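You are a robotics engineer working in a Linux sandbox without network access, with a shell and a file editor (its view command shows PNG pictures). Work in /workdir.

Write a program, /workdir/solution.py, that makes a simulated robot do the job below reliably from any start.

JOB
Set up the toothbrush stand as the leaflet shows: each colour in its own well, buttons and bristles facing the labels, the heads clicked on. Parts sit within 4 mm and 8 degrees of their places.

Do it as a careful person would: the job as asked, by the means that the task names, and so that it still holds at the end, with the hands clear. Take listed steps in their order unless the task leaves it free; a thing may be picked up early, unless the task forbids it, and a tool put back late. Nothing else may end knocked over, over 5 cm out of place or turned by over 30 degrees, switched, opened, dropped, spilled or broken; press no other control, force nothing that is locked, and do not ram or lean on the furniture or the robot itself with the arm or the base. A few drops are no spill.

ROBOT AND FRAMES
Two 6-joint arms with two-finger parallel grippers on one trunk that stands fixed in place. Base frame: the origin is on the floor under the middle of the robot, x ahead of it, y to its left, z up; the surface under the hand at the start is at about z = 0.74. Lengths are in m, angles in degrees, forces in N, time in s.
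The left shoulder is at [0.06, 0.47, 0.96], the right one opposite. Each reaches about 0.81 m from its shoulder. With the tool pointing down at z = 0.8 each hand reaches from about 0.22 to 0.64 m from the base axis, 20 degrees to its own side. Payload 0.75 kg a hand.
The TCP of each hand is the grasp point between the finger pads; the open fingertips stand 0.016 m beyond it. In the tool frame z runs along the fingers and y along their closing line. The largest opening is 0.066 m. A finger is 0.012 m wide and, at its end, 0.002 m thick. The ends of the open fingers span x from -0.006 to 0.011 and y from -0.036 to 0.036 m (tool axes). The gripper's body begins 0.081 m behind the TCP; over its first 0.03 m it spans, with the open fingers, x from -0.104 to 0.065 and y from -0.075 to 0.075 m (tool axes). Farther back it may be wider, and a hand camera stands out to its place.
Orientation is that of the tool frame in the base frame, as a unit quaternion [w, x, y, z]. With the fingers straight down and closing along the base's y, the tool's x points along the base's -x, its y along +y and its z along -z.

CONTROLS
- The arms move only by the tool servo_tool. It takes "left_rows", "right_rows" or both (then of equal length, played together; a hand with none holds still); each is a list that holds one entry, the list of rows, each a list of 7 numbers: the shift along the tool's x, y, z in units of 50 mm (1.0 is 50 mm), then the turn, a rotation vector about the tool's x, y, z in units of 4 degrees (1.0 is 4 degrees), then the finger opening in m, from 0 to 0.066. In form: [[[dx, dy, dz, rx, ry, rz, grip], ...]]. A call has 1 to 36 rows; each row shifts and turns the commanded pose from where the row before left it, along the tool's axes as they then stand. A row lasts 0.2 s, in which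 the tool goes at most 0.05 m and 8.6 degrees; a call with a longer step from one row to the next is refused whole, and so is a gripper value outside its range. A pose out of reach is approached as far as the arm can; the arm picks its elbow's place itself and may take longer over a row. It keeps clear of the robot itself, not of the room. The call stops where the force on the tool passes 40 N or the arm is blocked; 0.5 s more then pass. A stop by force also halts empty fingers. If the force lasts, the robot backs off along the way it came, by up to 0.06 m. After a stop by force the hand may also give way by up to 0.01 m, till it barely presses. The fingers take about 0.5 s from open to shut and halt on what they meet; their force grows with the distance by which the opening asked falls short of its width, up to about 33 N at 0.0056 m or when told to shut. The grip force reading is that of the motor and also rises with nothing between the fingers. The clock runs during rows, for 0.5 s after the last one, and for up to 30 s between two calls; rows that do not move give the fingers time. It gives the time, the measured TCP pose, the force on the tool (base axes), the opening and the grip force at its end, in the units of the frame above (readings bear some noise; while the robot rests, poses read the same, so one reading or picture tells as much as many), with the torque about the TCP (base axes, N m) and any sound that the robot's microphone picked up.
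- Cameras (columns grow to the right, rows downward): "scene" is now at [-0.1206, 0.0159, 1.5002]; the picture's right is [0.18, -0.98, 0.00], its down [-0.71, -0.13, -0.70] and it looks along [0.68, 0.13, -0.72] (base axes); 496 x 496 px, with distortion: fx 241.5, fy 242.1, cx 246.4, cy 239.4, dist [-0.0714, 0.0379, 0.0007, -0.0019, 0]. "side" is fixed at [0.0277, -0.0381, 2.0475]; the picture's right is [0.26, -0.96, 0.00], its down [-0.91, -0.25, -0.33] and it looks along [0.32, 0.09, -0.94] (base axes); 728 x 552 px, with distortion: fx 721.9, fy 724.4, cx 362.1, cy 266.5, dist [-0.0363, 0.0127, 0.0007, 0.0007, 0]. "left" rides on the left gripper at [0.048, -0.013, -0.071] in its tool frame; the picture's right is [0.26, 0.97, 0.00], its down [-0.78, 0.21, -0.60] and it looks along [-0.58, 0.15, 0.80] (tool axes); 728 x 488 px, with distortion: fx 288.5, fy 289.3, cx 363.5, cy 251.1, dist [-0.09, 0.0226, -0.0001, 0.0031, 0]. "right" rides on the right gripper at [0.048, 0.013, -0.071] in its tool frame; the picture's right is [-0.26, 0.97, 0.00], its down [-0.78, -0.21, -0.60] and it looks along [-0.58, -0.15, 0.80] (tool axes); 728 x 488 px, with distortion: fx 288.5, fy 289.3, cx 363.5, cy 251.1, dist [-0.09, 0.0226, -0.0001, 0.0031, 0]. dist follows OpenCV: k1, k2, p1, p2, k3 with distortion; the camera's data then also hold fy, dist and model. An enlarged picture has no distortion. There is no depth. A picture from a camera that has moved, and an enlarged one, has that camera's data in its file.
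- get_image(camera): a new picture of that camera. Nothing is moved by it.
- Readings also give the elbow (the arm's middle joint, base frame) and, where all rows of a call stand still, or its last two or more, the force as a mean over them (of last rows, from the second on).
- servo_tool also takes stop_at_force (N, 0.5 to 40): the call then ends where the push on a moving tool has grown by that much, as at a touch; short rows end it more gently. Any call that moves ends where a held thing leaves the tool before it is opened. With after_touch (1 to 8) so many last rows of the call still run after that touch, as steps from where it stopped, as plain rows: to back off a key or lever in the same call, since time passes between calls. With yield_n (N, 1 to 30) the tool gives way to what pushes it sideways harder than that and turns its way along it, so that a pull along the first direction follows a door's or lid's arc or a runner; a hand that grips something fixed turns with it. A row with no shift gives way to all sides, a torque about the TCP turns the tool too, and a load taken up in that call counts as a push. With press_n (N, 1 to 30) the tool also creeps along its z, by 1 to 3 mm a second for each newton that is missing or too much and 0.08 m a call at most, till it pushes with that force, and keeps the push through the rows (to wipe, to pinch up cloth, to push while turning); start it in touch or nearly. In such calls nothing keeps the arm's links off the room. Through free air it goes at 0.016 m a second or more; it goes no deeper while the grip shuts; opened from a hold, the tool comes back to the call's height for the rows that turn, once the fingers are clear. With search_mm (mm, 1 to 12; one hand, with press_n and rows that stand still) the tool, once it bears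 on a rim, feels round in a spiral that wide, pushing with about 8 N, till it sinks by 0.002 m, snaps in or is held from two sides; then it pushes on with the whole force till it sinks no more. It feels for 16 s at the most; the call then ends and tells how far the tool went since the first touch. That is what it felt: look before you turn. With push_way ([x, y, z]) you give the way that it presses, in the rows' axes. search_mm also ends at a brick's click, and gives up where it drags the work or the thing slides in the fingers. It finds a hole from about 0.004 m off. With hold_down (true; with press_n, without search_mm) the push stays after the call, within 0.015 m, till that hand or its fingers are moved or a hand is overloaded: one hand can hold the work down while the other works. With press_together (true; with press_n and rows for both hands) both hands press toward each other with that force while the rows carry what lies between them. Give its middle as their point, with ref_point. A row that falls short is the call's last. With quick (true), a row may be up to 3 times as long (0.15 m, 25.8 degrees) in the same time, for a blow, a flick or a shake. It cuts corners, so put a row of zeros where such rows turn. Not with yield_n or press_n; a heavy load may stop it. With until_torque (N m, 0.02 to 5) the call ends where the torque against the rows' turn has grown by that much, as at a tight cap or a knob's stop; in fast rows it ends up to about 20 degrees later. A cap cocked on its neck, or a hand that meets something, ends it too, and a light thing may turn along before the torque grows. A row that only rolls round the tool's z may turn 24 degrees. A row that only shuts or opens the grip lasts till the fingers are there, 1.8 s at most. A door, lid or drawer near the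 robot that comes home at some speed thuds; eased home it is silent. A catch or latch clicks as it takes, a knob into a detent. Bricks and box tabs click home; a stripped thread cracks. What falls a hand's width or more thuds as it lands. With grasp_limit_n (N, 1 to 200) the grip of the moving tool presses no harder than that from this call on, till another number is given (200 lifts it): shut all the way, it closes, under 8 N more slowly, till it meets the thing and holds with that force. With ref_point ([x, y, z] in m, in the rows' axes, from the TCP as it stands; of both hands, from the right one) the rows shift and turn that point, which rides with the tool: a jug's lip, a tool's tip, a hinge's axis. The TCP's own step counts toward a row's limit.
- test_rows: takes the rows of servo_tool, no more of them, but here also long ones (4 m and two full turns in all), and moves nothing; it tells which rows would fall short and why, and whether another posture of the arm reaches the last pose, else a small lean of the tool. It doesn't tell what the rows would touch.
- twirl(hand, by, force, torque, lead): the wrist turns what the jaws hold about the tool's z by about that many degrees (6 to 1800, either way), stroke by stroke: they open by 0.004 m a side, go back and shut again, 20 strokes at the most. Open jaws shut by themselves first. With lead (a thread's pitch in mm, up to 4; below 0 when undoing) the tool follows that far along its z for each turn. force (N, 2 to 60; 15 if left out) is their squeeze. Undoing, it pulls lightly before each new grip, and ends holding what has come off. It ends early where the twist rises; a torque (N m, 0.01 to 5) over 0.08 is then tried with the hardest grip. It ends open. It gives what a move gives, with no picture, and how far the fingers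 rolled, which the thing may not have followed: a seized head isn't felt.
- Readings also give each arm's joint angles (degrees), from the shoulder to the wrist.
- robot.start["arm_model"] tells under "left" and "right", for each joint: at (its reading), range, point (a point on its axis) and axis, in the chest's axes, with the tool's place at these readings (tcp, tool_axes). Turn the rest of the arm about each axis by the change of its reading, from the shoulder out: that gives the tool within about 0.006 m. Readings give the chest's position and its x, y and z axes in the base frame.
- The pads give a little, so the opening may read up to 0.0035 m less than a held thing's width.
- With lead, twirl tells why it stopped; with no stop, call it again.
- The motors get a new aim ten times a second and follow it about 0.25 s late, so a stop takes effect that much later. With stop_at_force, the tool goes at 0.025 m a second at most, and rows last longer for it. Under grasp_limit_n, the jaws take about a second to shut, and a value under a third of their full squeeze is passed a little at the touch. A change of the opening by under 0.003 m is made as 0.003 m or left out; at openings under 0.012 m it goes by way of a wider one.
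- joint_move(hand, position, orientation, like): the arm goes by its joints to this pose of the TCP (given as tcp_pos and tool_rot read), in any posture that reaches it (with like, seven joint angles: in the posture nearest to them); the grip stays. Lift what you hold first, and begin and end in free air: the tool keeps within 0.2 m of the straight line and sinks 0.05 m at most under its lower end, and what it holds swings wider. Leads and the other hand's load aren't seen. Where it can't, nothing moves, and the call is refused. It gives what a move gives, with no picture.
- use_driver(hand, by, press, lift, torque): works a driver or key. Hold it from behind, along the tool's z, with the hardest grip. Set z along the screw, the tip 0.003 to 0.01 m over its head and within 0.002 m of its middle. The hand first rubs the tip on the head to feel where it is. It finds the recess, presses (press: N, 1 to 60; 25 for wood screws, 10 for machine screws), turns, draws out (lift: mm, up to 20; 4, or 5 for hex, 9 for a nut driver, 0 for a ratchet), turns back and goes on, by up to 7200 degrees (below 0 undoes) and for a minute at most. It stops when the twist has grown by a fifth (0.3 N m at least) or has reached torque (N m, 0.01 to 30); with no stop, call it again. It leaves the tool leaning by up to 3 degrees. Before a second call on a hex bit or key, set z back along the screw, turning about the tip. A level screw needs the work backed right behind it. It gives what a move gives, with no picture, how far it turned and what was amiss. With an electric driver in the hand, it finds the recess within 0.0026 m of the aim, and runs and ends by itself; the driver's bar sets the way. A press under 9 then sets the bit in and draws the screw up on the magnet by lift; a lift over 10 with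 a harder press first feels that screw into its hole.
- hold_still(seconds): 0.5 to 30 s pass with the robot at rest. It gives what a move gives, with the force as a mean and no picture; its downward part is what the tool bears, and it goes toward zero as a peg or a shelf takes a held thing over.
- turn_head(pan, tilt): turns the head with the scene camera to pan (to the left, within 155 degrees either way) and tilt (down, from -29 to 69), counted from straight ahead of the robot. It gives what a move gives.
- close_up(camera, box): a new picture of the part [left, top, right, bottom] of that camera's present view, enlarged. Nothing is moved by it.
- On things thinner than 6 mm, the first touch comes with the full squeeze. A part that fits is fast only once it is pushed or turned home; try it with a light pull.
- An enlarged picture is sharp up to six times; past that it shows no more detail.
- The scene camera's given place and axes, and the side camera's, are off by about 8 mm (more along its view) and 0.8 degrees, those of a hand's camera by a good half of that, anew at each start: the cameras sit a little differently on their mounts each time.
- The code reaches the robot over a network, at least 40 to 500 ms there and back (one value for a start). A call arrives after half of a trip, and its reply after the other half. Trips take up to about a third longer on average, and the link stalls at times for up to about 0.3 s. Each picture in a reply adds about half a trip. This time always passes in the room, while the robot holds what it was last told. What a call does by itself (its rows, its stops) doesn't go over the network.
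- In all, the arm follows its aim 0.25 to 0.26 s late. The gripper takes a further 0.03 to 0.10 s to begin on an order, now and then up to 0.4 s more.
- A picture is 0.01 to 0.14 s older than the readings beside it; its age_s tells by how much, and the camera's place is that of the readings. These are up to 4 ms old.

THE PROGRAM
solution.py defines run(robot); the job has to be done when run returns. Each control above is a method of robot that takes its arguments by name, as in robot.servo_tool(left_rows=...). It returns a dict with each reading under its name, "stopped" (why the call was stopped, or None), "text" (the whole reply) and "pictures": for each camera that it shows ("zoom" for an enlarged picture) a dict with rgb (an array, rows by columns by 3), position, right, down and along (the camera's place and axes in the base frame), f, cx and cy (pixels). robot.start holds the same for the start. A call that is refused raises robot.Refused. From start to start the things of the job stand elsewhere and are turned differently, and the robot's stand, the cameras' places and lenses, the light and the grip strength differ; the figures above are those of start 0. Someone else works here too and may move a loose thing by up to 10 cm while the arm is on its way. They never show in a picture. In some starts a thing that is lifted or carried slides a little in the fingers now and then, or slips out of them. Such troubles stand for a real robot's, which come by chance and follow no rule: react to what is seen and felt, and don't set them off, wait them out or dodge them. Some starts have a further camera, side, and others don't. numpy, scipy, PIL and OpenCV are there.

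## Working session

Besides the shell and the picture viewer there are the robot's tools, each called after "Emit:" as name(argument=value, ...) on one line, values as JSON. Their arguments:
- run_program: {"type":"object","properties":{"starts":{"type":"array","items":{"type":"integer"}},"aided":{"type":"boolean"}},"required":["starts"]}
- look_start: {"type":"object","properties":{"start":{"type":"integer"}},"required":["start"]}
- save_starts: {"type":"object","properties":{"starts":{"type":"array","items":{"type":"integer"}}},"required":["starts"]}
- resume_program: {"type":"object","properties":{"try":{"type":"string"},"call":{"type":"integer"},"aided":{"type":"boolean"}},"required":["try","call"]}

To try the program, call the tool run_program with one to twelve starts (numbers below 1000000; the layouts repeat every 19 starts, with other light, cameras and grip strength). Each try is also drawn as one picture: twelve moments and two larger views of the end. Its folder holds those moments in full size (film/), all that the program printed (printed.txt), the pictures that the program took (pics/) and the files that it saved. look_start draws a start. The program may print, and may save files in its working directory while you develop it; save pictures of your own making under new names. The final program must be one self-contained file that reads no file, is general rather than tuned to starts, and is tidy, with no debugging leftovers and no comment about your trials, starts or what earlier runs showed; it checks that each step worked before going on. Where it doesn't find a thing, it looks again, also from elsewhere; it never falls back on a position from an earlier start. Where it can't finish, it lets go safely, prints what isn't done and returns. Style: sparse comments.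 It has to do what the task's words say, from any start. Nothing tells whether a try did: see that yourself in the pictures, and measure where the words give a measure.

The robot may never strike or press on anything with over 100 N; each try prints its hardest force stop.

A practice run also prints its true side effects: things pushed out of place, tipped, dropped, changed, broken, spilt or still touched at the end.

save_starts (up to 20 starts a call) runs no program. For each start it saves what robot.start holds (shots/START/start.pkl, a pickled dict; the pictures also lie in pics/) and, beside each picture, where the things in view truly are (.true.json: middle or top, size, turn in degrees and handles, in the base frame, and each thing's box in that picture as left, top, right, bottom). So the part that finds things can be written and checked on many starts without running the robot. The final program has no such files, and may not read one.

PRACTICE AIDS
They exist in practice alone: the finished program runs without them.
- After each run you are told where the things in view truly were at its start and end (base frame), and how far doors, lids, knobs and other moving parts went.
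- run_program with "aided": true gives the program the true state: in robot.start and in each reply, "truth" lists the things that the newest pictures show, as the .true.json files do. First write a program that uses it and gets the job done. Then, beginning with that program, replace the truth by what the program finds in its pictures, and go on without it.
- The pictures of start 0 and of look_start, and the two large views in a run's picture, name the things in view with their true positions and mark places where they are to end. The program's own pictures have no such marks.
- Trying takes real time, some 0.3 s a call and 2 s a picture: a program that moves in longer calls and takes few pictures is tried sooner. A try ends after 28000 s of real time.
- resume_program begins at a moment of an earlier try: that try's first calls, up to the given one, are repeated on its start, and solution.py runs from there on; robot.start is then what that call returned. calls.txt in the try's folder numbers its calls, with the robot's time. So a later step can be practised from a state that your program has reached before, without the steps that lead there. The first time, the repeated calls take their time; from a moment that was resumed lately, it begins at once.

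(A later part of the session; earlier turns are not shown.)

```bash
cd /workdir && cat src/d_*.py src/e_*.py
```

```text
# ---------------------------------------------------------------- vision

EDGE_CONTRAST = 12.0
RANDOM = np.random.default_rng(0)


def told_pose(data):
    u, _, v = np.linalg.svd(np.c_[data["right"], data["down"], data["along"]])
    return frame(u @ v, data["position"])


class Camera(Node):
    def __init__(self, belief, name, data, parent, T, cov):
        super().__init__(belief, parent, T, cov)
        self.name = name
        self.lens = np.array([[data["f"], 0, data["cx"]], [0, data["f"], data["cy"]], [0, 0, 1]])
        self.size = np.array(data["rgb"].shape[1::-1], float)
        rgb = data["rgb"].reshape(-1, 3).astype(float)
        rgb = rgb[(rgb.min(1) > 45) & (rgb.max(1) < 240)]
        self.balance = 1 / np.median(rgb / rgb.mean(1, keepdims=True), axis=0)

    def box(self, points, pad=0.012):
        """The part of the view that holds these points of the room."""
        p = apply(inv(self.pose), points)
        p[:, 2] = np.maximum(p[:, 2], 0.03)
        xy = p[:, :2] / p[:, 2:]
        xy /= (1 + 0.12 * np.minimum(norm(xy), 1.5) ** 2)[:, None] ** 0.6
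        uv, margin = xy * self.lens[0, 0] + self.lens[:2, 2], pad * self.lens[0, 0] / p[:, 2:]
        low, high = np.clip((uv - margin).min(0), 0, self.size), np.clip((uv + margin).max(0), 0, self.size)
        half = self.size / 2 * np.clip(((high - low) / self.size).max(), 1 / 6, 0.99)
        middle = np.clip((low + high) / 2, half + 1, self.size - half - 1)
        return [int(round(v)) for v in (*(middle - half), *(middle + half))]


class Picture:
    """An enlarged picture, which has no distortion."""

    def __init__(self, camera, data):
        self.camera, self.f, self.centre = camera, data["f"], np.array([data["cx"], data["cy"]])
        self.image = cv2.GaussianBlur((data["rgb"] * camera.balance).astype(np.float32), (0, 0), 0.8)
        self.size = np.array(self.image.shape[1::-1])
        self.levels = {}

    def pixels(self, points):
        return points[..., :2] / np.maximum(points[..., 2:], 0.01) * self.f + self.centre

    def holds(self, uv):
        return ((uv > 3) & (uv < self.size - 4)).all(-1)

    def at(self, image, points):
        at = np.clip(self.pixels(points).round().astype(int), 0, self.size - 1)
        return image[at[..., 1], at[..., 0]]

    def colours(self, uv):
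        grid = uv.reshape(len(uv), -1, 2).astype(np.float32)
        found = cv2.remap(self.image, grid, None, cv2.INTER_LINEAR, borderMode=cv2.BORDER_REPLICATE)
        return found.reshape(uv.shape[:-1] + (3,))

    def normals(self, T, rows):
        """Pixels of an outline at pose T before the camera, its outward normals, and the pixels' derivatives."""
        p = apply(T, rows[:, :3])
        lens = np.zeros((len(p), 2, 3))
        lens[:, 0, 0] = lens[:, 1, 1] = 1
        lens[:, :, 2] = -p[:, :2] / p[:, 2:]
        lens = (lens * self.f / p[:, 2:, None]) @ T[:3, :3]
        normal = unit((lens @ rows[:, 3:6, None])[..., 0])[:, ::-1] * [1, -1]
        normal *= np.sign(((lens @ rows[:, 6:9, None])[..., 0] * normal).sum(1))[:, None]
        return self.pixels(p), normal, np.concatenate([lens, np.cross(rows[:, None, :3], lens)], -1)

    def evidence(self, uv, normal, rows, blur):
        """How well, from 0 to 1, the picture shows each edge at these pixels, when blurred by so many pixels."""
        level = int(np.clip(round(np.log2(max(blur, 1))), 0, 4))
        if level not in self.levels:
            image = self.image
            for _ in range(level):
                image = cv2.pyrDown(image)
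            image = cv2.GaussianBlur(image, (0, 0), 0.7)
            self.levels[level] = np.stack([cv2.Sobel(image, -1, 1 - k, k, scale=0.3) for k in (0, 1)], 2)
        slopes = self.levels[level]
        at = np.clip(np.round(uv / 2 ** level).astype(int), 0, np.array(slopes.shape[1::-1]) - 1)
        slope = slopes[at[..., 1], at[..., 0]]
        n = normal.astype(np.float32)[..., None]
        across = slope[..., 0, :] * n[:, 0] + slope[..., 1, :] * n[:, 1]
        along = slope[..., 0, :] * n[:, 1] - slope[..., 1, :] * n[:, 0]
        strength = np.maximum(response(across, rows) - np.maximum(response(along, rows), response(-along, rows)), 0)
        return strength / (strength + 0.6) * self.holds(uv)


def response(slope, rows):
    """Strength of an outward colour slope as the edge of each row's paint."""
    paint = rows[:, 9:12].astype(np.float32)
    painted = np.maximum(-np.einsum("...ij,ij->...i", slope, paint), 0)
    plain = np.sqrt(np.einsum("...j,...j->...", slope, slope))
    return np.where(paint.any(1), painted, plain) * (rows[:, 12] / EDGE_CONTRAST).astype(np.float32)


class Fit:
    """Fits an outline to a picture, from the pose T before the camera and its covariance."""

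    def __init__(self, picture, outline, T, cov):
        self.picture, self.expected, self.T = picture, T, T
        self.cov = cov + spread(0.02, 0.005)
        self.prior = np.linalg.inv(self.cov)
        self.quality = self.count = self.surprise = 0
        for step in (self.search, self.refine, self.refine):
            self.rows = outline(self.T)
            if len(self.rows) < 10:
                self.quality = 0
                break
            step()

    def search(self):
        cov = self.cov
        for _ in range(7):
            rows = self.rows[::1 + len(self.rows) // 130]
            uv, normal, J = self.picture.normals(self.T, rows)
            across = (normal[:, None] @ J)[:, 0]
            scatter = np.sqrt(np.percentile(((across @ cov) * across).sum(1), 70))
            if scatter < 0.8:
                break
            steps = RANDOM.standard_normal((1200, 6)) @ np.linalg.cholesky(cov).T
            steps[0] = 0
            total = steps + log(inv(self.expected) @ self.T)
            shown = self.picture.evidence(uv + np.moveaxis(J @ steps.T, 2, 0), normal, rows, scatter / 3)
            score = 60 * shown.mean(1) - 0.5 * ((total @ self.prior) * total).sum(1)
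            best = steps[np.argsort(-score)[:25]]
            self.T = self.T @ exp(best[np.argmin(norm((best[:5] - np.median(best[:5], 0)) @ across.T))])
            cov = 0.8 * np.cov(best.T) + 0.08 * cov

    def refine(self):
        rows, reach = self.rows, 6
        uv, normal, J = self.picture.normals(self.T, rows)
        J = (normal[:, None] @ J)[:, 0]
        tangent, steps = normal[:, ::-1] * [1, -1], np.arange(-reach - 1, reach + 2)
        grid = (uv[:, None, None] + normal[:, None, None] * steps[:, None, None]
                + tangent[:, None, None] * np.array([-2.4, -1.2, 0, 1.2, 2.4])[:, None])
        profile = self.picture.colours(grid).mean(2)
        strength = response(np.swapaxes(profile[:, 2:] - profile[:, :-2], 0, 1), rows).T
        left, middle, right = strength[:, :-2], strength[:, 1:-1], strength[:, 2:]
        peak = (middle >= left) & (middle > right) & (middle > 0.35)
        place = steps[2:-2] + 0.5 * (left - right) / np.minimum(left - 2 * middle + right, -1e-6)
        merit = peak * middle / (middle + 1)
        start, step, each = log(inv(self.expected) @ self.T), np.zeros(6), np.arange(len(rows))
        for width in (2.5, 1.6, 1.0, 0.7, 0.7):
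            likely = merit / (1 + ((place - (J @ step)[:, None]) / width) ** 2) ** 2
            chosen = likely.argmax(1)
            found, trust = place[each, chosen], likely[each, chosen] / 0.5 ** 2
            weight = J.T @ (J * trust[:, None])
            step = np.linalg.solve(weight + self.prior, J.T @ (trust * found) - self.prior @ start)
        self.miss = np.where(peak[each, chosen], found - J @ step, np.inf)
        self.count = int((abs(self.miss) < 1.2).sum())
        self.quality = self.count / len(rows)
        self.weight, self.pull = weight, J.T @ (trust * found) + weight @ start
        self.T = self.T @ exp(step)
        self.surprise = (start + step) @ self.prior @ (start + step)

    def merit(self):
        return self.quality - self.surprise / 300

    def tell(self, belief, H):
        """Passes the fit on to the filter, allowing for errors that all its edges share."""
        middle = self.rows[:, :3].mean(0)
        ray = apply(inv(self.T), np.zeros(3)) - middle
        size = np.sqrt(((self.rows[:, :3] - middle) ** 2).sum(1).mean())
        blur = np.hypot(0.08 * MM, 0.25 * norm(ray) / self.picture.f)
        shared = spread(blur / MM, np.degrees(1.5 * blur / size))
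        shared[:3, :3] += np.outer(ray, ray) * (blur / size) ** 2
        A = adjoint(shift(*middle))
        damp = np.linalg.inv(np.eye(6) + self.weight @ A @ shared @ A.T)
        belief.correct(H, damp @ self.weight, damp @ self.pull)


# ---------------------------------------------------------------- the arms

# The command has to lead a joint by its sag plus its friction; both grow with the torque that it bears.
SAG = np.array([0, -0.21, -0.105, -0.75, -0.35, 0])
FRICTION = np.array([0.12, 0.52, 0.28, 0.13, 0.19, 0.13])
LOAD_FRICTION = np.array([0, 0.09, 0, 0, 0, 0])
STIFFNESS = np.array([43, 265, 227, 78, 95, 10.4])
MASSES = ((1, 0.2, 0.8), (2, 0.18, 0.73), (4, 0.1, 0.7))


class Arm:
    def __init__(self, cell, side):
        self.cell, self.side, self.sign = cell, side, 1 if side == "left" else -1
        belief, start = cell.belief, cell.robot.start
        self.mount = shift(0.06, self.sign * 0.47, 0.96)
        self.base = Node(belief, None, self.mount, spread(1.0, 0.05))
        self.offsets = Offsets(belief, [2.2, 0.5, 0.5, 2.2, 2.2, 2.2])
        self.drift = Offsets(belief, [0.08] * 6)
        self.tool = Node(belief, self, cov=spread(0.4, 0.2))

        along = unit([-0.5768, self.sign * 0.1533, 0.8023])
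        down = unit(np.cross(along, [self.sign * 0.2564, 0.9666, 0]))
        self.lens = frame(np.c_[np.cross(down, along), down, along], [0.048, -self.sign * 0.0127, -0.071])
        data = start["pictures"][side]
        self.camera = Camera(belief, side, data, self.tool, self.lens, spread(np.array([3, 3, 5]), 0.4))
        self.lens_bias = (told_pose(data) @ inv(self.lens))[:3, 3] - start[side + "_tcp_pos"]

        self.q = self.part = self.hold = self.retreat = None
        self.read(start)
        self.aim, self.opening, self.calibrated, self.claims = self.q, WIDEST, False, []
        self.way, self.learnt = np.zeros(6, int), np.zeros((3, 6))
        self.home = inverse(inv(self.mount) @ shift(0.40, self.sign * 0.55, 1.12) @ slant(self.sign * 14, 45))

    def read(self, reply):
        w, *xyz = reply[self.side + "_tool_rot"]
        self.width = reply[self.side + "_gripper_width"]
        self.note(frame(Rotation.from_quat([*xyz, w]).as_matrix(), reply[self.side + "_tcp_pos"]))

    def read_picture(self, data):
        self.note(shift(*-self.lens_bias) @ told_pose(data) @ inv(self.lens))

    def note(self, reading):
        q = inverse(inv(self.mount) @ reading)
        if self.q is not None:
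            self.drift.fade(0.95 * np.exp(-norm(q - self.q) / 40))
        self.q = q

    def frames(self, q):
        return [self.base.T @ T for T in forward(q + self.offsets.value + self.drift.value)]

    @property
    def pose(self):
        return self.frames(self.q)[-1]

    def locate(self):
        frames, J = self.frames(self.q), self.base.locate()[1]
        J[:, self.offsets.slot] = J[:, self.drift.slot] = twists(frames)
        return frames[-1], J

    def tool_at(self, q):
        return self.frames(q)[-1] @ self.tool.T

    def solve(self, tool):
        """The joint readings at which the tool truly has this pose."""
        return inverse(inv(self.base.T) @ tool @ inv(self.tool.T)) - self.offsets.value - self.drift.value

    def drawn_in(self, tools):
        """These poses, brought in to where the elbow is well bent: a straight arm reads its friction as a push."""
        wrists = apply(tools, -HAND * Z) - place(self.mount)
        return shift(*wrists.T * np.minimum(EASY_REACH / norm(wrists) - 1, 0)) @ tools

    def balls(self, q=None, opening=None, part=None, lens=True):
        """Balls that fill the arm at q, the fingers first, with the part that it carries."""
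        frames = self.frames(self.q if q is None else q)
        tool = frames[-1] @ self.tool.T
        finger = FINGER + [0, (opening or max(self.width, self.opening)) / 2, 0, 0]
        hand = [finger, finger * [1, -1, 1, 1], PALM] + [LENS_BALLS * [1, self.sign, 1, 1]] * lens
        groups = [(tool, np.vstack(hand)), (frames[2], FOREARM_BALLS), (frames[1], UPPER_ARM_BALLS)]
        if part is not None:
            groups.append((tool @ part.T, part.balls()))
        centres = np.concatenate([apply(T, balls[:, :3]) for T, balls in groups], -2)
        radii = np.concatenate([balls[:, 3:] for _, balls in groups])
        return np.concatenate([centres, np.broadcast_to(radii, centres.shape[:-1] + (1,))], -1)

    def lead(self, q):
        frames = forward(q)
        J, torque = twists(frames), np.zeros(6)
        for link, reach, mass in MASSES:
            centre = apply(frames[link], Z * reach)
            torque[:link + 1] += (J.T @ np.r_[-Z, np.cross(centre, -Z)])[:link + 1] * 9.81 * mass
        return SAG * torque + self.way * (FRICTION + LOAD_FRICTION * abs(torque)) + self.learnt[self.way, range(6)]

    def steer(self, step, least=0.02):
        self.way = np.where(abs(step) > least, np.sign(step), self.way).astype(int)

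    def learn(self, q):
        self.learnt[self.way, range(6)] += 0.45 * np.clip(q - self.q, -0.6, 0.6)
        self.learnt = np.clip(self.learnt, -1.2, 1.2)

    def send(self, aims, rest=1, **options):
        rows, T = [], forward(self.aim)[-1]
        for goal in forward(np.reshape(aims, (-1, 6)))[-1]:
            step, T = log(inv(T) @ goal), goal
            parts = int(max(norm(step[:3]) / 0.045, np.degrees(norm(step[3:])) / 8)) + 1
            for k in range(parts):
                ahead = Rotation.from_rotvec(-step[3:] * k / parts).apply(step[:3])
                rows.append([*(ahead / 0.05 / parts), *(np.degrees(step[3:]) / 4 / parts)])
        rows = [[float(v) for v in (*row, self.opening)] for row in rows + [[0] * 6] * rest]
        if len(aims):
            self.aim = aims[-1]
        for first in range(0, len(rows), 36):
            if not self.drive("servo_tool", **{self.side + "_rows": [rows[first:first + 36]]}, **options):
                return False
        return True

    def drive(self, control, **arguments):
        stopped = self.cell.call(control, **arguments)["stopped"]
        if stopped:
            self.aim = self.q
        if self.part is not None and self.width < (2 * RADIUS[self.part.kind] - 5.5) * MM:
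            part, self.part, self.claims = self.part, None, []
            self.grip(2 * RADIUS[part.kind] * MM + PLAY)
            raise Lost(part)
        return not stopped

    def follow(self, path, pace, **options):
        """Goes through these joint readings, by at most `pace` metres a row and easing at both ends."""
        corners = np.array([self.q, *path])
        fine = np.vstack([np.linspace(a, b, int(abs(b - a).max()) + 1, endpoint=False)
                          for a, b in zip(corners, corners[1:])] + [corners[-1]])
        marks = apply(forward(fine)[-1], [[0, 0, 0], [0.2, 0, 0], [0, 0, -HAND], [0, 0, 0.1]])
        run = np.r_[0, np.cumsum(norm(np.diff(marks, axis=0)).max(1) + 1e-9)]
        stops = [min(0.001, run[-1] / 2)]
        while stops[-1] < run[-1]:
            stops.append(stops[-1] + min(pace, 0.004 + 0.45 * min(stops[-1], run[-1] - stops[-1])))
        stops = np.array(stops) * run[-1] / stops[-1]
        qs = np.array([np.interp(stops, run, joint) for joint in fine.T]).T
        aims = []
        for before, q, after in zip([self.q, *qs], qs, [*qs[1:], qs[-1]]):
            self.steer(after - q if len(aims) == 0 else q - before)
            aims.append(q + self.lead(q))
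        return self.send(aims, **options)

    def line(self, tool, pace=0.012, **options):
        """Takes the tool straight to this pose."""
        start = self.tool.pose
        step = log(inv(start) @ tool)
        count = int(norm(step[:3]) / 0.01) + 1
        path = self.solve(np.array([start @ exp(step * (k + 1) / count) for k in range(count)]))
        return self.follow(path, pace, **options)

    def jump(self, aim):
        """A short move by the joints, which also pins down the commanded pose."""
        T = self.mount @ forward(aim)[-1]
        *xyz, w = Rotation.from_matrix(T[:3, :3]).as_quat().tolist()
        like = np.insert(aim * [-self.sign, 1, 1, -self.sign, 1, -self.sign], 2, 0)
        before, self.aim = self.aim, aim
        try:
            self.drive("joint_move", hand=self.side, position=place(T).tolist(), orientation=[w, *xyz], like=like.tolist())
        except self.cell.robot.Refused:
            self.aim = before
            self.send([aim])

    def arrive(self, q):
        self.jump(q + self.lead(q))
        self.learn(q)

    def glide(self, tool):
        """A short, straight move in free air."""
        if not self.line(tool):
            raise Setback(f"the {self.side} hand met something")
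        self.learn(self.solve(tool))

    def creep(self, tools, free):
        """Goes from the first of these close poses through the others by the joints, which is steadier than rows."""
        path = self.solve(tools)
        for before, q in zip(path, path[1:]):
            self.steer(q - before)
            self.jump(q + self.lead(q))
            if free:
                self.learn(q)

    def settle(self, tool, point, sideways, upwards=1.5 * MM):
        """Trims the pose in free air till `point` (in the tool's frame) is where it should be."""
        q = self.solve(tool)
        for _ in range(5):
            miss = apply(tool, point) - apply(self.tool.pose, point)
            if norm(miss[:2]) < sideways and abs(miss[2]) < upwards:
                return
            self.steer(q - self.q, np.array([0.06, 0.2, 0.2, 0.25, 0.25, 0.3]))
            self.send([q + self.lead(q)])
            self.learn(q)

    def push(self, tool, point, force, trim):
        """Winds the joints up so that, at this pose, `point` bears straight down with this force."""
        q = self.solve(tool)
        frames = self.frames(q)
        torque = twists(frames).T @ np.r_[-Z, np.cross(apply(tool, point), -Z)] * force
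        return self.send([q + self.lead(q) + np.degrees(torque / STIFFNESS) + trim], rest=2)

    def grip(self, opening, **options):
        self.opening = float(np.clip(opening, 0, WIDEST))
        if not self.send([], rest=3, **options):
            self.send([], rest=3, **options)


def slant(azimuth, tilt):
    """The tool pointing down, tilted outwards along the azimuth, with its camera beneath."""
    return turn(2, azimuth) @ turn(1, 180 - np.asarray(tilt, float))
```

```bash
cd /workdir && cat src/f_*.py src/g_*.py
```

```text
# ---------------------------------------------------------------- the cell: looking and travelling

WALL, CEILING, CRUISE = 0.80, 1.45, 0.95
TRUNK = prism(200, 700, 1, 773, 834, shift(x=-19.5))


def reachable(q):
    return ((q > JOINT_LOW) & (q < JOINT_HIGH)).all(-1)


def strain(q):
    """Cost of a posture: a straight elbow or wrist moves less exactly, and a joint near its end has no play."""
    _, _, elbow, roll, wrist, twist = np.moveaxis(q, -1, 0)
    excess = [(50 - elbow) / 8, (26 - wrist) / 9, (wrist - 105) / 12, (abs(twist) - 150) / 15, abs(roll) / 90]
    return (np.maximum(excess, 0) ** 2).sum(0)


def headroom(balls):
    x, _, z, radius = np.moveaxis(balls, -1, 0)
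    return (np.minimum(np.minimum(z - TABLE, CEILING - z), WALL - x) - radius).min(-1)


class Cell:
    def __init__(self, robot):
        self.robot, self.belief = robot, Belief()
        self.clicked = False
        self.arms = [Arm(self, "left"), Arm(self, "right")]
        data = robot.start["pictures"]["scene"]
        self.camera = Camera(self.belief, "scene", data, None, told_pose(data), spread(np.array([7, 7, 12]), 0.7))
        self.table = Node(self.belief)
        self.stand, self.leaflet, self.block, self.timer = (Thing(self.table, kind)
                                                            for kind in ("stand", "leaflet", "block", "timer"))
        self.handles, self.rings = ([Thing(self.table, kind, c) for c in COLOURS] for kind in ("handle", "ring"))
        self.heads, self.hoods = ([Thing(self.table, kind) for _ in COLOURS] for kind in ("head", "hood"))
        self.parts = [*self.handles, self.timer, *self.heads, *self.rings, *self.hoods]
        self.things = [self.leaflet, self.stand, self.block, *self.parts]
        self.shunned = []

    def call(self, control, **arguments):
        reply = getattr(self.robot, control)(**arguments)
        for arm in self.arms:
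            arm.read(reply)
        self.clicked |= "snap" in reply["text"] or "click" in reply["text"]
        return reply

    def other(self, arm):
        return self.arms[arm is self.arms[0]]

    def stack(self, thing):
        """The thing with what it stands in, or with the handle that it is on and all on that."""
        if thing in self.handles:
            return [other for other in self.things if thing in (other, other.parent)]
        return self.stack(thing.parent) if thing.parent in self.handles else [thing, thing.parent]

    def solids(self, but=()):
        return [TRUNK] + [s for thing in self.things if thing.known and thing not in but for s in thing.solids()]

    def photo(self, camera, points):
        data = self.robot.close_up(camera=camera.name, box=camera.box(points))["pictures"]["zoom"]
        for arm in self.arms:
            if camera is arm.camera:
                arm.read_picture(data)
        return Picture(camera, data)

    def screens(self, camera, but=()):
        """The solids and balls that can hide something from this camera."""
        balls = np.vstack([arm.balls(lens=camera is not arm.camera) for arm in self.arms])
        return self.solids([*self.hoods, self.leaflet, *but]), balls

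    def viewer(self, picture, thing):
        """Gives, for a pose of the thing before the camera, the part of its outline that can be seen."""
        pose, screens = thing.pose, self.screens(picture.camera, [thing] * (thing.kind == "ring"))

        def outline(T):
            eye = inv(T)[:3, 3]
            rows = thing.outline(eye)
            points = apply(T, rows[:, :3])
            rows = rows[(points[:, 2] > 0.03) & picture.holds(picture.pixels(points))]
            return rows[in_sight(apply(pose, eye), apply(pose, rows[:, :3]), *screens)]

        return outline

    def fit(self, picture, thing, slack=0):
        T, H = self.belief.relate(picture.camera, thing)
        return Fit(picture, self.viewer(picture, thing), T, H @ self.belief.P @ H.T + slack), H

    def measure(self, picture, thing):
        """True where the picture shows the thing (which is then noted), False where not, None where it cannot."""
        fit, H = self.fit(picture, thing)
        if len(fit.rows) < 14:
            return None
        if fit.merit() < 0.9:
            fit = max(fit, self.fit(picture, thing)[0], key=Fit.merit)
        if fit.merit() < 0.83:
            loose = max((self.fit(picture, thing, thing.slack * share)[0] for share in (0.1, 1)), key=Fit.merit)
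            if loose.merit() > max(fit.merit() + 0.15, 0.7) and loose.count > 20:
                thing.loosen(loose.cov - fit.cov)
                fit = loose
        if fit.quality < 0.6 or fit.surprise > 40:
            return None if fit.quality > 0.45 or len(fit.rows) < 25 else False
        fit.tell(self.belief, H)
        return True

    def look(self, camera, things, points=None):
        """Measures the things in a new picture, and tells how it went for each."""
        picture = self.photo(camera, things[-1].corners() if points is None else points)
        return [self.measure(picture, thing) for thing in things]

    def calibrate_fingers(self, arm):
        rows = finger_outline(arm.width / MM)
        rows[:, :3] *= MM
        picture = self.photo(arm.camera, apply(arm.tool.pose, rows[:, :3]))
        T, H = self.belief.relate(arm.camera, arm.tool)
        fit = max((Fit(picture, lambda _: rows, T, H @ self.belief.P @ H.T) for _ in range(6)), key=Fit.merit)
        if fit.quality > 0.9:
            fit.tell(self.belief, H)
        return fit.quality > 0.9

    def room(self, arm, q, solids, opening=None):
        """The gap round the arm and its load at joints q."""
        balls = arm.balls(q, opening, arm.part)
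        centres, radii = balls[..., :3], balls[..., 3]
        other = self.other(arm)
        other = other.balls(np.array([other.q, *other.claims]), part=other.part).reshape(-1, 4)
        other, some = other[other[:, 3] > 6 * MM][::2], np.s_[..., ::3, None]
        apart = norm(centres[..., ::3, None, :] - other[:, :3]) - radii[some] - other[:, 3] - 0.035
        return np.minimum(np.minimum(clearance(balls, solids), apart.min((-1, -2))), headroom(balls))

    def route(self, arm, goal):
        """Joint waypoints to the goal that keep clear of everything and keep the load upright."""
        solids, ends = self.solids(self.stack(arm.part) if arm.part else ()), np.array([arm.q, goal])
        tools = arm.tool_at(ends)
        gaps = np.maximum(self.room(arm, ends, solids), -4 * MM) - 1.5 * MM
        tipping = 180 if arm.part is None else (25 if arm.part in self.handles else 45) + lean(tools @ arm.part.T).max()

        def free(q):
            tool = arm.tool_at(q)
            needed = (gaps + 0.2 * norm(tool[:, None, :3, 3] - tools[:, :3, 3])).min(1)
            upright = arm.part is None or lean(tool @ arm.part.T) < tipping
            return (self.room(arm, q, solids) > np.minimum(needed, 0.02)) & upright

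        def passable(a, b):
            between = np.linspace(a, b, int(abs(b - a) @ [1.4, 1.4, 1, 0.3, 0.5, 0.3] / 1.2) + 2)
            return free(between[len(between) // 7::4]).all() and free(between).all()

        lows = arm.balls(ends, part=arm.part)
        rise = np.clip(CRUISE - (lows[..., 2] - lows[..., 3]).min(1), 0, None)
        arch = arm.solve(arm.drawn_in(shift(z=rise) @ tools))
        ways = [[goal]]
        if norm(tools[0, :2, 3] - tools[1, :2, 3]) > 0.06 or abs(goal - arm.q).max() > 40:
            swung = blend(*arch, np.linspace(0, 1, 2 + int(abs(arch[1] - arch[0]).max() / 20)))
            ways = [[*way, goal] for way in (swung, arch) if reachable(way).all()] + ways
        for way in ways:
            if all(passable(a, b) for a, b in zip([arm.q, *way], way)):
                return way
        for count in (120, 300, 300):
            size = RANDOM.uniform(0.1, 1, (count, 1)) * count / 120
            vias = arm.tool_at(blend(*ends, np.clip(RANDOM.uniform(-0.3, 1.3, count), 0, 1)))
            vias[:, :3, 3] += size * RANDOM.normal([0, 0, 0.1], 0.05, (count, 3)) - vias[:, :3, 2] * size * 0.05
            vias = arm.solve(arm.drawn_in(vias)) + size * RANDOM.normal(0, 4, (count, 6))
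            vias[:, 2] = np.maximum(vias[:, 2], 42)
            vias = vias[reachable(vias)]
            nodes = np.vstack([ends, vias[free(vias)]])
            cost = norm((nodes[:, None] - nodes) * [1, 1, 1, 0.4, 0.5, 0.3]) + 3
            passed = set()
            for _ in range(3 * count):
                before = dijkstra(cost, indices=1, return_predecessors=True)[1]
                chain = [0]
                while before[chain[-1]] >= 0:
                    chain.append(before[chain[-1]])
                if chain[-1] != 1:
                    break
                for a, b in zip(chain, chain[1:]):
                    if (a, b) not in passed and not passable(nodes[a], nodes[b]):
                        cost[a, b] = cost[b, a] = np.inf
                        break
                    passed.add((a, b))
                else:
                    return nodes[chain[1:]]
        raise Setback(f"no way for the {arm.side} arm")

    def travel(self, arm, q):
        if abs(q - arm.q).max() > 1.5:
            if not any(arm.follow(self.route(arm, q), 0.03 if arm.part else 0.042) for _ in range(2)):
                raise Setback(f"the {arm.side} arm was stopped on its way")
            arm.arrive(q)

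    def free_arms(self):
        return [arm for arm in self.arms if arm.part is None]

    def withdraw(self):
        """Takes the empty hands home."""
        arms = sorted(self.free_arms(), key=lambda arm: -arm.pose[2, 3])
        for arm in arms * 2:
            try:
                self.travel(arm, arm.home)
            except Setback:
                arm.line(shift(z=0.03) @ arm.tool.pose @ shift(z=-0.01))
        for arm in arms:
            self.travel(arm, arm.home)

    def vantages(self, arm, points, dislike=None, but=(), near=0.2, floor=TABLE):
        """Postures from which the arm's camera sees these points, as (cost, joints), the best first."""
        middle = (points.min(0) + points.max(0)) / 2
        nearest = max(near, 2.4 * norm(points - middle).max())
        swing, tilt, away = (v.ravel() for v in np.meshgrid(np.arange(-165, 166, 15), np.arange(0, 61, 12),
                                                            nearest + np.array([0, 0.05, 0.11, 0.2, 0.3])))
        tools = slant(heading(middle - arm.mount[:3, 3]) + swing, tilt)
        aside = np.radians(22)
        tools[:, :3, 3] = middle - apply(tools @ arm.camera.T, np.array([0, -np.sin(aside), np.cos(aside)])
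                                         * away[:, None, None])[:, 0]
        q = arm.solve(tools)
        eyes = (tools @ arm.camera.T)[:, :3, 3]
        cost = away / 0.12 + 0.3 * strain(q) + abs(q - arm.q).max(1) / 150 + (swing / 110) ** 4
        if dislike is not None:
            cost += dislike(unit(eyes - middle))
        good = np.flatnonzero(reachable(q))
        good = good[(self.room(arm, q[good], self.solids([arm.part])) > 0.025) & (tools[good, 2, 3] > floor + 0.04)]
        good = good[np.argsort(cost[good])][:80]
        solids, balls = self.solids([self.leaflet, *but]), self.other(arm).balls()
        for i in good:
            cost[i] += 8 * (1 - in_sight(eyes[i], points, solids, balls).mean())
        return [(cost[i], q[i]) for i in good[np.argsort(cost[good])]]

    def peer(self, arms, points, dislike=None, **options):
        """Takes one of these arms to where its camera sees the points, and gives that camera."""
        choice = [(cost, arm, q) for arm in arms for cost, q in self.vantages(arm, points, dislike, **options)[:3]]
        for _, arm, q in sorted(choice, key=lambda option: option[0]):
            try:
                self.travel(arm, q)
                return arm.camera
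            except Setback:
                continue
        return self.camera


# ---------------------------------------------------------------- planning grips

TILTS, AZIMUTHS = np.arange(0, 76, 5), np.arange(0, 360, 5)
# For each kind: height of the grip (mm), reach of the fingertips past the axis (mm), squeeze (N), best tilt.
GRIPS = {"timer": (74, 8, 14, 25), "handle": (138, 9, 200, 20), "ring": (0, 4.3, 12, 15),
         "head": (14, 7, 200, 45), "hood": (70, 8, 10, 35)}
FACING = ("handle", "head")
HOVER, RELAY_COST = 15 * MM, 5.0

Move = namedtuple("Move", "cost part arm grip seat bearing")


class Grips:
    """All the ways to hold a part, by tilt and azimuth: the tool's pose in the part's frame."""

    def __init__(self, part):
        height, reach, self.squeeze, best = GRIPS[part.kind]
        tilt, radius = TILTS[:, None] + 0.0 * AZIMUTHS, RADIUS[part.kind]
        if part.parent.parent is None and lean(part.pose) > 45:
            reach = min(reach, radius - 4.5)
        sin, cos = np.sin(np.radians(tilt)), np.maximum(np.cos(np.radians(tilt)), 0.01)
        height = np.maximum(height, 2 + 4.6 * sin + reach * cos)
        self.pad = np.array([3.5, 0, 15.35 - reach]) * MM
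        self.poses = shift(z=height * MM) @ slant(AZIMUTHS, tilt) @ shift(*-self.pad)
        clear = np.minimum((radius + 12) / np.maximum(sin, 0.01), (HEIGHT[part.kind] - height + 12) / cos)
        self.backs = self.poses @ shift(z=-(clear + reach) * MM)
        self.width = 2 * radius * MM
        self.cost = ((tilt - best) / 32) ** 2
        if part.kind == "head":  # its stem has eight flats, and rolls if it is held by a corner
            self.cost[:, AZIMUTHS % 45 > 0] = np.inf


class Station:
    """A place where a part is taken up or put down, and what each grip costs there."""

    def __init__(self, cell, part, pose, lift, solids):
        self.cell, self.part, self.solids = cell, part, solids
        self.grips, self.joints, self.costs = Grips(part), {}, {}
        tools = pose @ self.grips.poses
        for arm in cell.arms:
            q = arm.solve(np.array([tools, pose @ self.grips.backs, shift(z=lift) @ tools]))
            cost = strain(q[0]) + 0.5 * strain(q[1:]).max(0)
            for failed in (tool for user, tool in cell.shunned if user is arm):
                cost += 7 * np.exp(-(((tools - failed) / [0.5, 0.5, 0.5, 0.03]) ** 2).sum((-1, -2)))
            smooth = (abs(q - q[0]) < 50).all((0, -1)) & (abs(tools[..., 2, 1]) < 0.1)
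            self.joints[arm], self.costs[arm] = q, np.where(reachable(q).all(0) & smooth, cost, np.inf)

    def check_room(self, margin=3 * MM):
        for arm, cost in self.costs.items():
            good = np.isfinite(cost)
            if good.any():
                at, back, up = self.joints[arm][:, good]
                balls = arm.balls(np.array([at, (at + back) / 2, back, (at + up) / 2, up]), self.grips.width + PLAY)
                body = balls[..., 2 * len(FINGER):, :]
                gap = np.minimum(clearance(balls, self.solids), headroom(body)).min(0)
                cost[good] += np.where(gap > margin, (np.maximum(16 * MM - gap, 0) / (6 * MM)) ** 2, np.inf)
        return self

    def cheapest(self):
        return min((cost + self.grips.cost).min(initial=99) for cost in self.costs.values())


def source_of(cell, part, solids=None):
    """The station where a part is now; in a hand, it has just the one grip."""
    solids = cell.solids(cell.stack(part)) if solids is None else solids
    station = Station(cell, part, part.pose, part.lift, solids)
    for arm in cell.arms:
        if arm.part is part:
            for cost in station.costs.values():
                cost[:] = np.inf
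            station.costs[arm][arm.hold] = 0
            return station
    return station.check_room()


class Seat:
    """Where one of these parts goes on its host, and the heights above that at which it has to find its way in."""

    def __init__(self, parts, host, position, *gates):
        self.parts, self.host, self.T = parts, host, shift(*np.array(position) * MM)
        self.gates, self.entry = [gate * MM for gate in gates], gates[0] * MM
        self.part, self.good = None, False

    @property
    def pose(self):
        return self.host.pose @ self.T

    def goal(self, bearing):
        return self.pose @ turn(2, bearing - yaw(self.pose))

    def solids(self):
        return self.parts[0].solids(self.pose)

    def jostle(self):
        if isinstance(self.host, Thing):
            self.host.jostle()

    def holds(self, part):
        offset = place(inv(self.pose) @ part.pose)
        return norm(offset[:2]) < 3 * MM and offset[2] < self.entry - 5 * MM

    def station(self, cell, part, more=()):
        beneath = cell.stack(self.host) if self.host in cell.handles else []
        return Station(cell, part, self.pose, self.entry + HOVER, cell.solids([part, *beneath]) + list(more))


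def turns(fixed, free, arm):
    """For each yaw of the free station, the cost of the best grip that serves both, with that grip's index."""
    steps = np.arange(len(AZIMUTHS))
    turned = np.moveaxis(free.costs[arm][:, (steps[:, None] + steps) % len(steps)], 1, 0)
    total = (fixed.grips.cost + fixed.costs[arm] + turned).reshape(len(steps), -1)
    return total.min(1), total.argmin(1)


def spots(cell, part, more):
    """Free places on the table to put a part down on, with a cost for being near other things."""
    points = np.array([(x, y, TABLE) for x in np.arange(0.285, 0.6, 0.04) for y in np.arange(-0.3, 0.5, 0.04)])
    gaps = distance(points + 5 * MM * Z, cell.solids([part]) + list(more), 0.09)
    return [(Seat([part], cell.table, point / MM, 0), ((0.09 - gap) / 0.04) ** 2)
            for point, gap in zip(points, gaps) if gap > 0.035]


def plan_move(cell, part, seat, aside=False, more=()):
    """The next move of a part: into its seat, or to a spot on the table from which it gets there better."""
    source, target = source_of(cell, part), seat.station(cell, part).check_room()
    facing = part.kind in FACING

    def best(goal, station, extra):
        moves = []
        for arm in cell.arms:
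            cost, grip = turns(source, station, arm)
            k = (cost + extra).argmin()
            moves.append(Move((cost + extra)[k], part, arm, divmod(grip[k], len(AZIMUTHS)), goal,
                              yaw(goal.pose) + AZIMUTHS[k]))
        return min(moves, key=lambda move: move.cost)

    def relay(spot, extra, station):
        onward = np.min([turns(target, station, arm)[0] for arm in cell.arms], 0).clip(max=60)
        return best(spot, station, (onward if facing else onward.min()) + extra + RELAY_COST)

    move = best(seat, target, np.where(aside | (facing & (AZIMUTHS > 0)), np.inf, 0))
    if move.cost > source.cheapest() + target.cheapest() + RELAY_COST:
        places = [(spot, extra, spot.station(cell, part, more)) for spot, extra in spots(cell, part, more)]
        hopes = np.array([relay(*option).cost for option in places])
        for i in np.argsort(hopes)[:40]:
            if hopes[i] < move.cost:
                places[i][2].check_room()
                move = min(move, relay(*places[i]), key=lambda option: option.cost)
    return move


def next_seat(cell, seats):
    """The seat to fill first, so that it does not bar the way to the others."""
    costs = {}

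    def cost(seat, filled):
        if (seat, filled) not in costs:
            more = [solid for other in filled for solid in other.solids()]
            costs[seat, filled] = seat.station(cell, seat.parts[0], more).check_room().cheapest()
        return costs[seat, filled]

    return min(itertools.permutations(seats),
               key=lambda order: sum(cost(seat, frozenset(order[:i])) for i, seat in enumerate(order)))[0]
```

```bash
cd /workdir && cat src/h_*.py
```

```text
# ---------------------------------------------------------------- finding things

WORKTOP = (0.15, 0.85), (-0.5, 0.76)
STRIPS = (-0.5, -0.06), (-0.06, 0.34), (0.34, 0.76)
IN_SEAT = spread(np.array([1.5, 1.5, 7]), np.array([2, 2, 10]))
SEATED = spread(np.array([0.9, 0.9, 0.4]), np.array([0.6, 0.6, 6]))
PEG_LIFT = 25 * MM
# For each kind: the step of the search (mm), the yaws to try, its paint, and points (mm) that show that paint.
SEARCH = {
    "leaflet": (12, range(-125, -54, 4), "light", [(x, -96 + 0.53 * z, z) for x in (-200, 200) for z in (9, 130, 250)]),
    "stand": (5, range(0, 360, 6), "light", [(x, y, 26) for x in (-104, -52, 0, 52, 104) for y in (-8, 28)]),
    "block": (4, range(0, 180, 6), "wood", [(x, y, 10) for x in (-62, -22, 22, 62) for y in (-14, 14)]),
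    "handle": (2.5, [0], None, [(0, 0, z) for z in (45, 55, 65, 75, 85)]),
    "timer": (2.5, [0], "orange", [(0, 0, z) for z in (6, 12, 76, 82)]),
    "ring": (2, [0], None, [(x, y, 8) for x in (-6.5, 6.5) for y in (-6.5, 6.5)]),
    "head": (2, range(0, 360, 45), "light", [(0, 0, z) for z in (6, 14, 22, 30)]),
    "hood": (2.5, [0], "clear", [(0, 0, z) for z in (15, 30, 45, 60, 75)]),
}


def table_grid(step):
    x, y = np.meshgrid(*(np.arange(*span, step) for span in WORKTOP))
    return np.c_[x.ravel(), y.ravel(), np.full(x.size, TABLE)]


GRID = table_grid(0.02)


def around(points, pad, height):
    """Corners of the space over the table round these points."""
    low, high = np.min(points, 0)[:2] - pad, np.max(points, 0)[:2] + pad
    return np.array(list(itertools.product(*zip(low, high), (TABLE, TABLE + height))))


def on_table(pose, mm, degrees):
    """Covariance of a thing that can slide, turn and roll on the table."""
    up = np.outer(pose[2, :3], pose[2, :3])
    cov = spread(0.1, 0.05) if pose[2, 2] > 0.9 else spread(0.5, 1)
    cov[:3, :3] += (mm * MM) ** 2 * (np.eye(3) - up)
    cov[3:, 3:] += np.radians(degrees) ** 2 * (up + np.outer(Z, Z)) / 2
    return cov


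def bearings(thing):
    """The ways a thing may stand on the table, and those it may lie in once it has strayed."""
    ways = list(turn(2, np.array(SEARCH[thing.kind][1], float)))
    if thing.strayed and thing.kind in RADIUS:
        for roll in (0, 90, 180, 270) if thing.kind == "head" else (0,):
            lying = shift(z=RADIUS[thing.kind] * MM) @ turn(1, 90) @ turn(2, roll) @ shift(z=-thing.height / 2)
            ways += list(turn(2, np.arange(0, 360, min(0.8 / thing.height, 20))) @ lying)
    return ways


def unlike(directions):
    """Dislike of views from these directions."""
    return lambda ways: 4 * np.max([np.zeros(len(ways)), *(ways @ way for way in directions)], 0) ** 6


def way_to(camera, thing):
    return unit(place(camera.pose) - apply(thing.pose, Z * thing.height / 2))


class Search(Cell):
    def __init__(self, robot):
        super().__init__(robot)
        self.doubt, self.refuted, self.labels = {}, [], np.zeros((3, 3))
        for thing in self.things:
            self.wonder(thing)

    def wonder(self, thing):
        """Starts a search: for each place on the table, how likely the thing is there."""
        reach = np.min([norm((GRID - place(arm.mount))[:, :2]) for arm in self.arms], 0)
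        self.doubt[thing] = np.where((reach < 0.75) & (GRID[:, 0] < 0.72), 0.1, 0.02)
        if thing.strayed:
            self.doubt[thing] += 3 * np.exp(-(norm((GRID - place(thing.pose))[:, :2]) / 0.13) ** 2)

    def lose(self, thing):
        self.refuted.append((thing.kind, place(thing.pose)))
        thing.put(self.table, thing.pose, 0)
        thing.found, thing.faced, thing.strayed = False, thing.kind != "handle", True
        self.wonder(thing)
        for head in self.heads:
            if thing is self.block and head.parent is thing:
                self.lose(head)

    def unexplained(self, picture, but=()):
        """The pixels that show neither an arm nor a known thing."""
        mask, view = np.zeros(picture.size[::-1], np.uint8), inv(picture.camera.pose)
        mask[3:-3, 3:-3] = 1
        out = spokes(np.radians(np.arange(15, 360, 30)))
        for T, size in self.solids(but)[1:]:
            section = np.sign(out) * size[:3] + out * (size[3] + 2 * MM)
            points = apply(view @ T, np.vstack([section + way * Z * (size[2] + 2 * MM) for way in (-1, 1)]))
            if points[:, 2].min() > 0.02:
                cv2.fillConvexPoly(mask, cv2.convexHull(picture.pixels(points).astype(np.int32)), 0)
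        balls = self.screens(picture.camera)[1]
        for centre, radius in zip(apply(view, balls[:, :3]), balls[:, 3]):
            if centre[2] > max(0.3 * norm(centre), radius):
                size = int(picture.f * radius / centre[2]) + 4
                cv2.circle(mask, picture.pixels(centre).astype(int).tolist(), size, 0, -1)
        return mask > 0

    def vacant(self, grid):
        """Which places on the table are neither taken nor behind the leaflet."""
        x, y, _ = apply(inv(self.leaflet.pose), grid).T
        behind = self.leaflet.known & (abs(x) < 0.21) & (y > -0.1)
        return ~behind & (distance(grid + 4 * MM * Z, self.solids(), 0.02) > 4 * MM)

    def scan(self, picture, thing):
        """Poses on the table at which the picture looks like the thing, as (score, pose)."""
        step, _, paint, marks = SEARCH[thing.kind]
        view, grid = inv(picture.camera.pose), table_grid(step * MM)
        grid = grid[picture.holds(picture.pixels(apply(view, grid)))]
        grid = grid[self.vacant(grid)]
        for kind, position in self.refuted:
            if kind == thing.kind and picture.camera is self.camera:
                grid = grid[norm(grid - position) > 15 * MM]
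        if not len(grid):
            return []
        free = self.unexplained(picture, [self.leaflet] * (thing.kind in ("handle", "timer")))
        table = np.median(picture.at(picture.image, apply(view, grid[::7])), 0)
        painted = (picture.image - table) @ PAINT[paint or thing.colour] / table.mean()
        painted = free & (painted > (0.028 if paint == "clear" else 0.15))
        found, seen = [], apply(view, grid)
        for bearing in bearings(thing):
            offsets = apply(bearing, np.array(marks) * MM) @ view[:3, :3].T
            likely = grid[picture.at(painted, seen[:, None] + offsets).mean(1) > 0.45]
            patches = np.round(likely[:, :2] / 0.07) @ [1, 100]
            for patch in np.unique(patches):
                places = likely[patches == patch]
                centre = places.mean(0)
                T = view @ shift(*centre) @ bearing
                rows = thing.outline(place(inv(T)))
                rows = rows[RANDOM.permutation(len(rows))[:70]]
                points = apply(T, rows[:, :3]) + ((places - centre) @ view[:3, :3].T)[:, None]
                blur = 0.6 * step * MM * picture.f / norm(place(T))
                shown = picture.evidence(picture.pixels(points), picture.normals(T, rows)[1], rows, blur)
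                counted = picture.at(free, points)
                scores = (shown * counted).sum(1) / np.maximum(counted.sum(1), 0.65 * len(rows))
                found.append((scores.max(), shift(*places[scores.argmax()]) @ bearing))
        return found

    def find(self, thing, pictures):
        """Notes the thing where one of these pictures shows it on the table."""
        guesses = [(score, pose, picture) for picture in pictures
                   for score, pose in self.scan(picture, thing) if score > 0.42]
        before, best, step = thing.pose, (0, None, None), SEARCH[thing.kind][0]
        for score, pose, picture in sorted(guesses, key=lambda guess: -guess[0])[:6]:
            thing.put(self.table, pose, 0)
            cov = on_table(pose, 0.7 * step, 5) + spread(0.5, 0.7)
            ray = unit(apply(inv(pose), place(picture.camera.pose)))
            cov[:3, :3] += np.outer(ray, ray) * (12 * MM) ** 2
            thing.found = True
            fit = Fit(picture, self.viewer(picture, thing), inv(picture.camera.pose) @ pose, cov)
            thing.found = False
            if fit.quality > 0.65 and fit.count > 16:
                best = max(best, (fit.quality + 0.5 * score, pose, fit), key=lambda option: option[0])
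        _, pose, fit = best
        if fit is None:
            thing.put(self.table, before, 0)
        else:
            thing.rest(self.table, pose, on_table(pose, 40, 15), on_table(pose, 6, 12))
            fit.tell(self.belief, self.belief.relate(fit.picture.camera, thing)[1])

    def find_heads(self, camera):
        """Notes the heads that stand on the block's pegs."""
        picture = self.photo(camera, around(self.block.corners(), 0.01, 0.085))
        for peg in shift(np.array(PEGS) * MM, 0, BLOCK_TOP * MM):
            missing = [head for head in self.heads if not head.found]
            if not missing or any(head.parent is self.block and norm(place(head.T - peg)) < 0.02 for head in self.heads):
                continue
            head, before = missing[0], missing[0].pose
            head.rest(self.block, peg, 0, IN_SEAT, PEG_LIFT)
            angle = self.front(picture, head)[0]
            square = abs(wrap(2 * angle)) < 40
            angle = 180 * round(angle / 180) if square else angle
            head.put(self.block, peg @ turn(2, angle), spread(np.array([0.5, 0.5, 0.2]), [0.3, 0.3, 1 if square else 6]))
            if not self.measure(picture, head):
                head.put(self.table, before, 0)
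                head.found = False

    def front(self, picture, part):
        """The turn that brings a handle's button or a head's bristles to where the picture shows them,
        by how much that beats the other turns, and by how much it beats none."""
        start, faced, scores, angles = part.T, part.faced, [], np.arange(0, 360, 6)
        part.faced = True
        for angle in angles:
            part.T = start @ turn(2, angle)
            T = inv(picture.camera.pose) @ part.pose
            rows = self.viewer(picture, part)(T)
            uv, normal, _ = picture.normals(T, rows)
            scores.append((picture.evidence(uv, normal, rows, 0.8 * MM * picture.f / norm(place(T))) - 0.3).sum())
        part.T, part.faced = start, faced
        return wrap(angles[np.argmax(scores)]), max(scores) - np.median(scores), max(scores) - scores[0]

    def turn_about(self, part, angle):
        A, slot, P = adjoint(turn(2, -angle)), part.slot, self.belief.P
        part.T = part.T @ turn(2, angle)
        P[slot] = A @ P[slot]
        P[:, slot] = P[:, slot] @ A.T
        part.slack = A @ part.slack @ A.T
        part.loosen(spread(0, 5 * Z))

    def view_button(self, handle, side, tried=()):
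        """Brings a hand's camera before this side of a handle."""
        points = apply(handle.pose, np.array([(x, 0, z) for x in (-10, 10) for z in (85, 110, 140)]) * MM)
        return self.peer(self.free_arms(), points, lambda ways: unlike(tried)(ways) + 7 * (1 - ways @ side), but=[handle])

    def inspect(self, handle):
        """Measures a handle in its well from the side of its button."""
        self.withdraw()
        picture = self.photo(self.view_button(handle, -handle.pose[:3, 1]), handle.corners())
        seen = self.measure(picture, handle)
        angle, gain, lead = self.front(picture, handle)
        if seen and gain > 6 and lead > (2.5 if abs(angle) < 20 else 7):
            self.turn_about(handle, angle)
            self.measure(picture, handle)
        return seen

    def face(self, handle):
        """Finds a handle's button, looking from one side after the other."""
        side, tried = -X if lean(handle.pose) < 45 else Z, []
        for attempt in range(6):
            camera = self.view_button(handle, side, tried)
            picture = self.photo(camera, handle.corners())
            if not self.measure(picture, handle):
                raise Lost(handle)
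            angle, gain, _ = self.front(picture, handle)
            if gain > 6:
                self.turn_about(handle, angle)
                handle.faced = bool(gain > 10 or attempt > 0)
                if handle.faced and self.measure(picture, handle):
                    return
                handle.faced, side = False, -handle.pose[:3, 1]
            else:
                tried.append(way_to(camera, handle))
                side = -0.3 * np.mean(tried, 0) * [1, 1, 0]
        raise Setback(f"the {handle.name} does not show its button")

    def comb(self, pictures):
        """Searches these pictures for whatever is missing."""
        for thing in self.things:
            if thing is self.heads[0] and self.block.found and not all(head.found for head in self.heads):
                self.find_heads(pictures[0].camera)
            if not thing.found and (thing.kind != "head" or thing.strayed):
                self.find(thing, pictures)
        for picture in pictures:
            points = apply(inv(picture.camera.pose), GRID + 5 * MM * Z)
            seen = picture.holds(picture.pixels(points)) & picture.at(self.unexplained(picture), points)
            seen &= in_sight(place(picture.camera.pose), GRID + 5 * MM * Z, [TRUNK], np.empty((0, 4)))
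            for doubt in self.doubt.values():
                doubt[seen] *= 0.3 if picture.camera is self.camera else 0.1

    def seek(self, things, looks=8):
        """Looks for the missing ones of these things: from the head, then with the hands where they may be hidden."""
        if all(thing.found for thing in things):
            return
        self.comb([self.photo(self.camera, around([(0.19, y0), (0.76, y1)], 0, 0.19)) for y0, y1 in STRIPS])
        near, tried = norm(GRID[:, None, :2] - GRID[:, :2]) < 0.09, []
        for _ in range(looks):
            missing = [thing for thing in things if not thing.found]
            if not missing:
                break
            doubt = self.doubt[missing[0]] * self.vacant(GRID)
            patch = near[(near @ doubt ** 2).argmax()]
            places = GRID[patch & (doubt >= 0.5 * doubt[patch].max())] + 5 * MM * Z
            camera = self.peer(self.free_arms(), places, unlike(tried[-1:]), near=0.28, floor=CRUISE)
            tried.append(unit(place(camera.pose) - places.mean(0)))
            self.comb([self.photo(camera, around(places, 0.05, missing[0].height))])
            self.doubt[missing[0]][patch] *= 0.5
        self.withdraw()

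    def absent(self, picture, thing):
        fits = (self.fit(picture, thing, thing.slack * share)[0] for share in (0.03, 0.3))
        return all(len(fit.rows) >= 20 and fit.quality < 0.5 for fit in fits)

    def loose_things(self):
        return [thing for thing in self.things[1:] if thing.found and thing.parent is self.table]

    def patrol(self):
        """Checks from the head that what stands on the table is still there."""
        things = self.loose_things()
        picture = self.photo(self.camera, np.vstack([thing.corners() for thing in things]))
        for thing in things:
            if self.absent(picture, thing) and self.absent(self.photo(self.camera, thing.corners()), thing):
                self.lose(thing)

    def read_labels(self, picture):
        marks = [[(x + dx, y, LABEL_Z) for dx in range(-18, 19, 3) for y in (-32, -27, -22)] for x in WELLS[:3]]
        points = apply(inv(picture.camera.pose) @ self.stand.pose, np.array(marks) * MM)
        self.labels += picture.at(picture.image, points).mean(1) @ np.array([PAINT[c] for c in COLOURS]).T

    def calibrate(self, arm):
        """Learns how an arm and its camera truly stand, from its fingers and from views of the stand."""
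        tried, good, fingers = [], 0, 0
        while (good < 3 or not fingers) and len(tried) < 7:
            arm.opening = 0.04 + 0.012 * (len(tried) % 2)
            camera = self.peer([arm], self.stand.corners(), unlike(tried), near=0.42 - 0.05 * good,
                               floor=CRUISE + (0.02 if good else 0.05))
            tried.append(way_to(camera, self.stand))
            fingers += fingers < 2 and self.calibrate_fingers(arm)
            picture = self.photo(camera, around(self.stand.corners(), 0.005 if good else 0.04, 0.03))
            if self.measure(picture, self.stand):
                good += 1
                self.read_labels(picture)
                picture = self.photo(camera, around(self.stand.corners(), 0.2, 0.1))
                for thing in self.loose_things()[1:]:
                    self.measure(picture, thing)
                self.comb([picture])
        self.withdraw()
        if not good:
            raise Lost(self.stand)
        arm.calibrated = True
```

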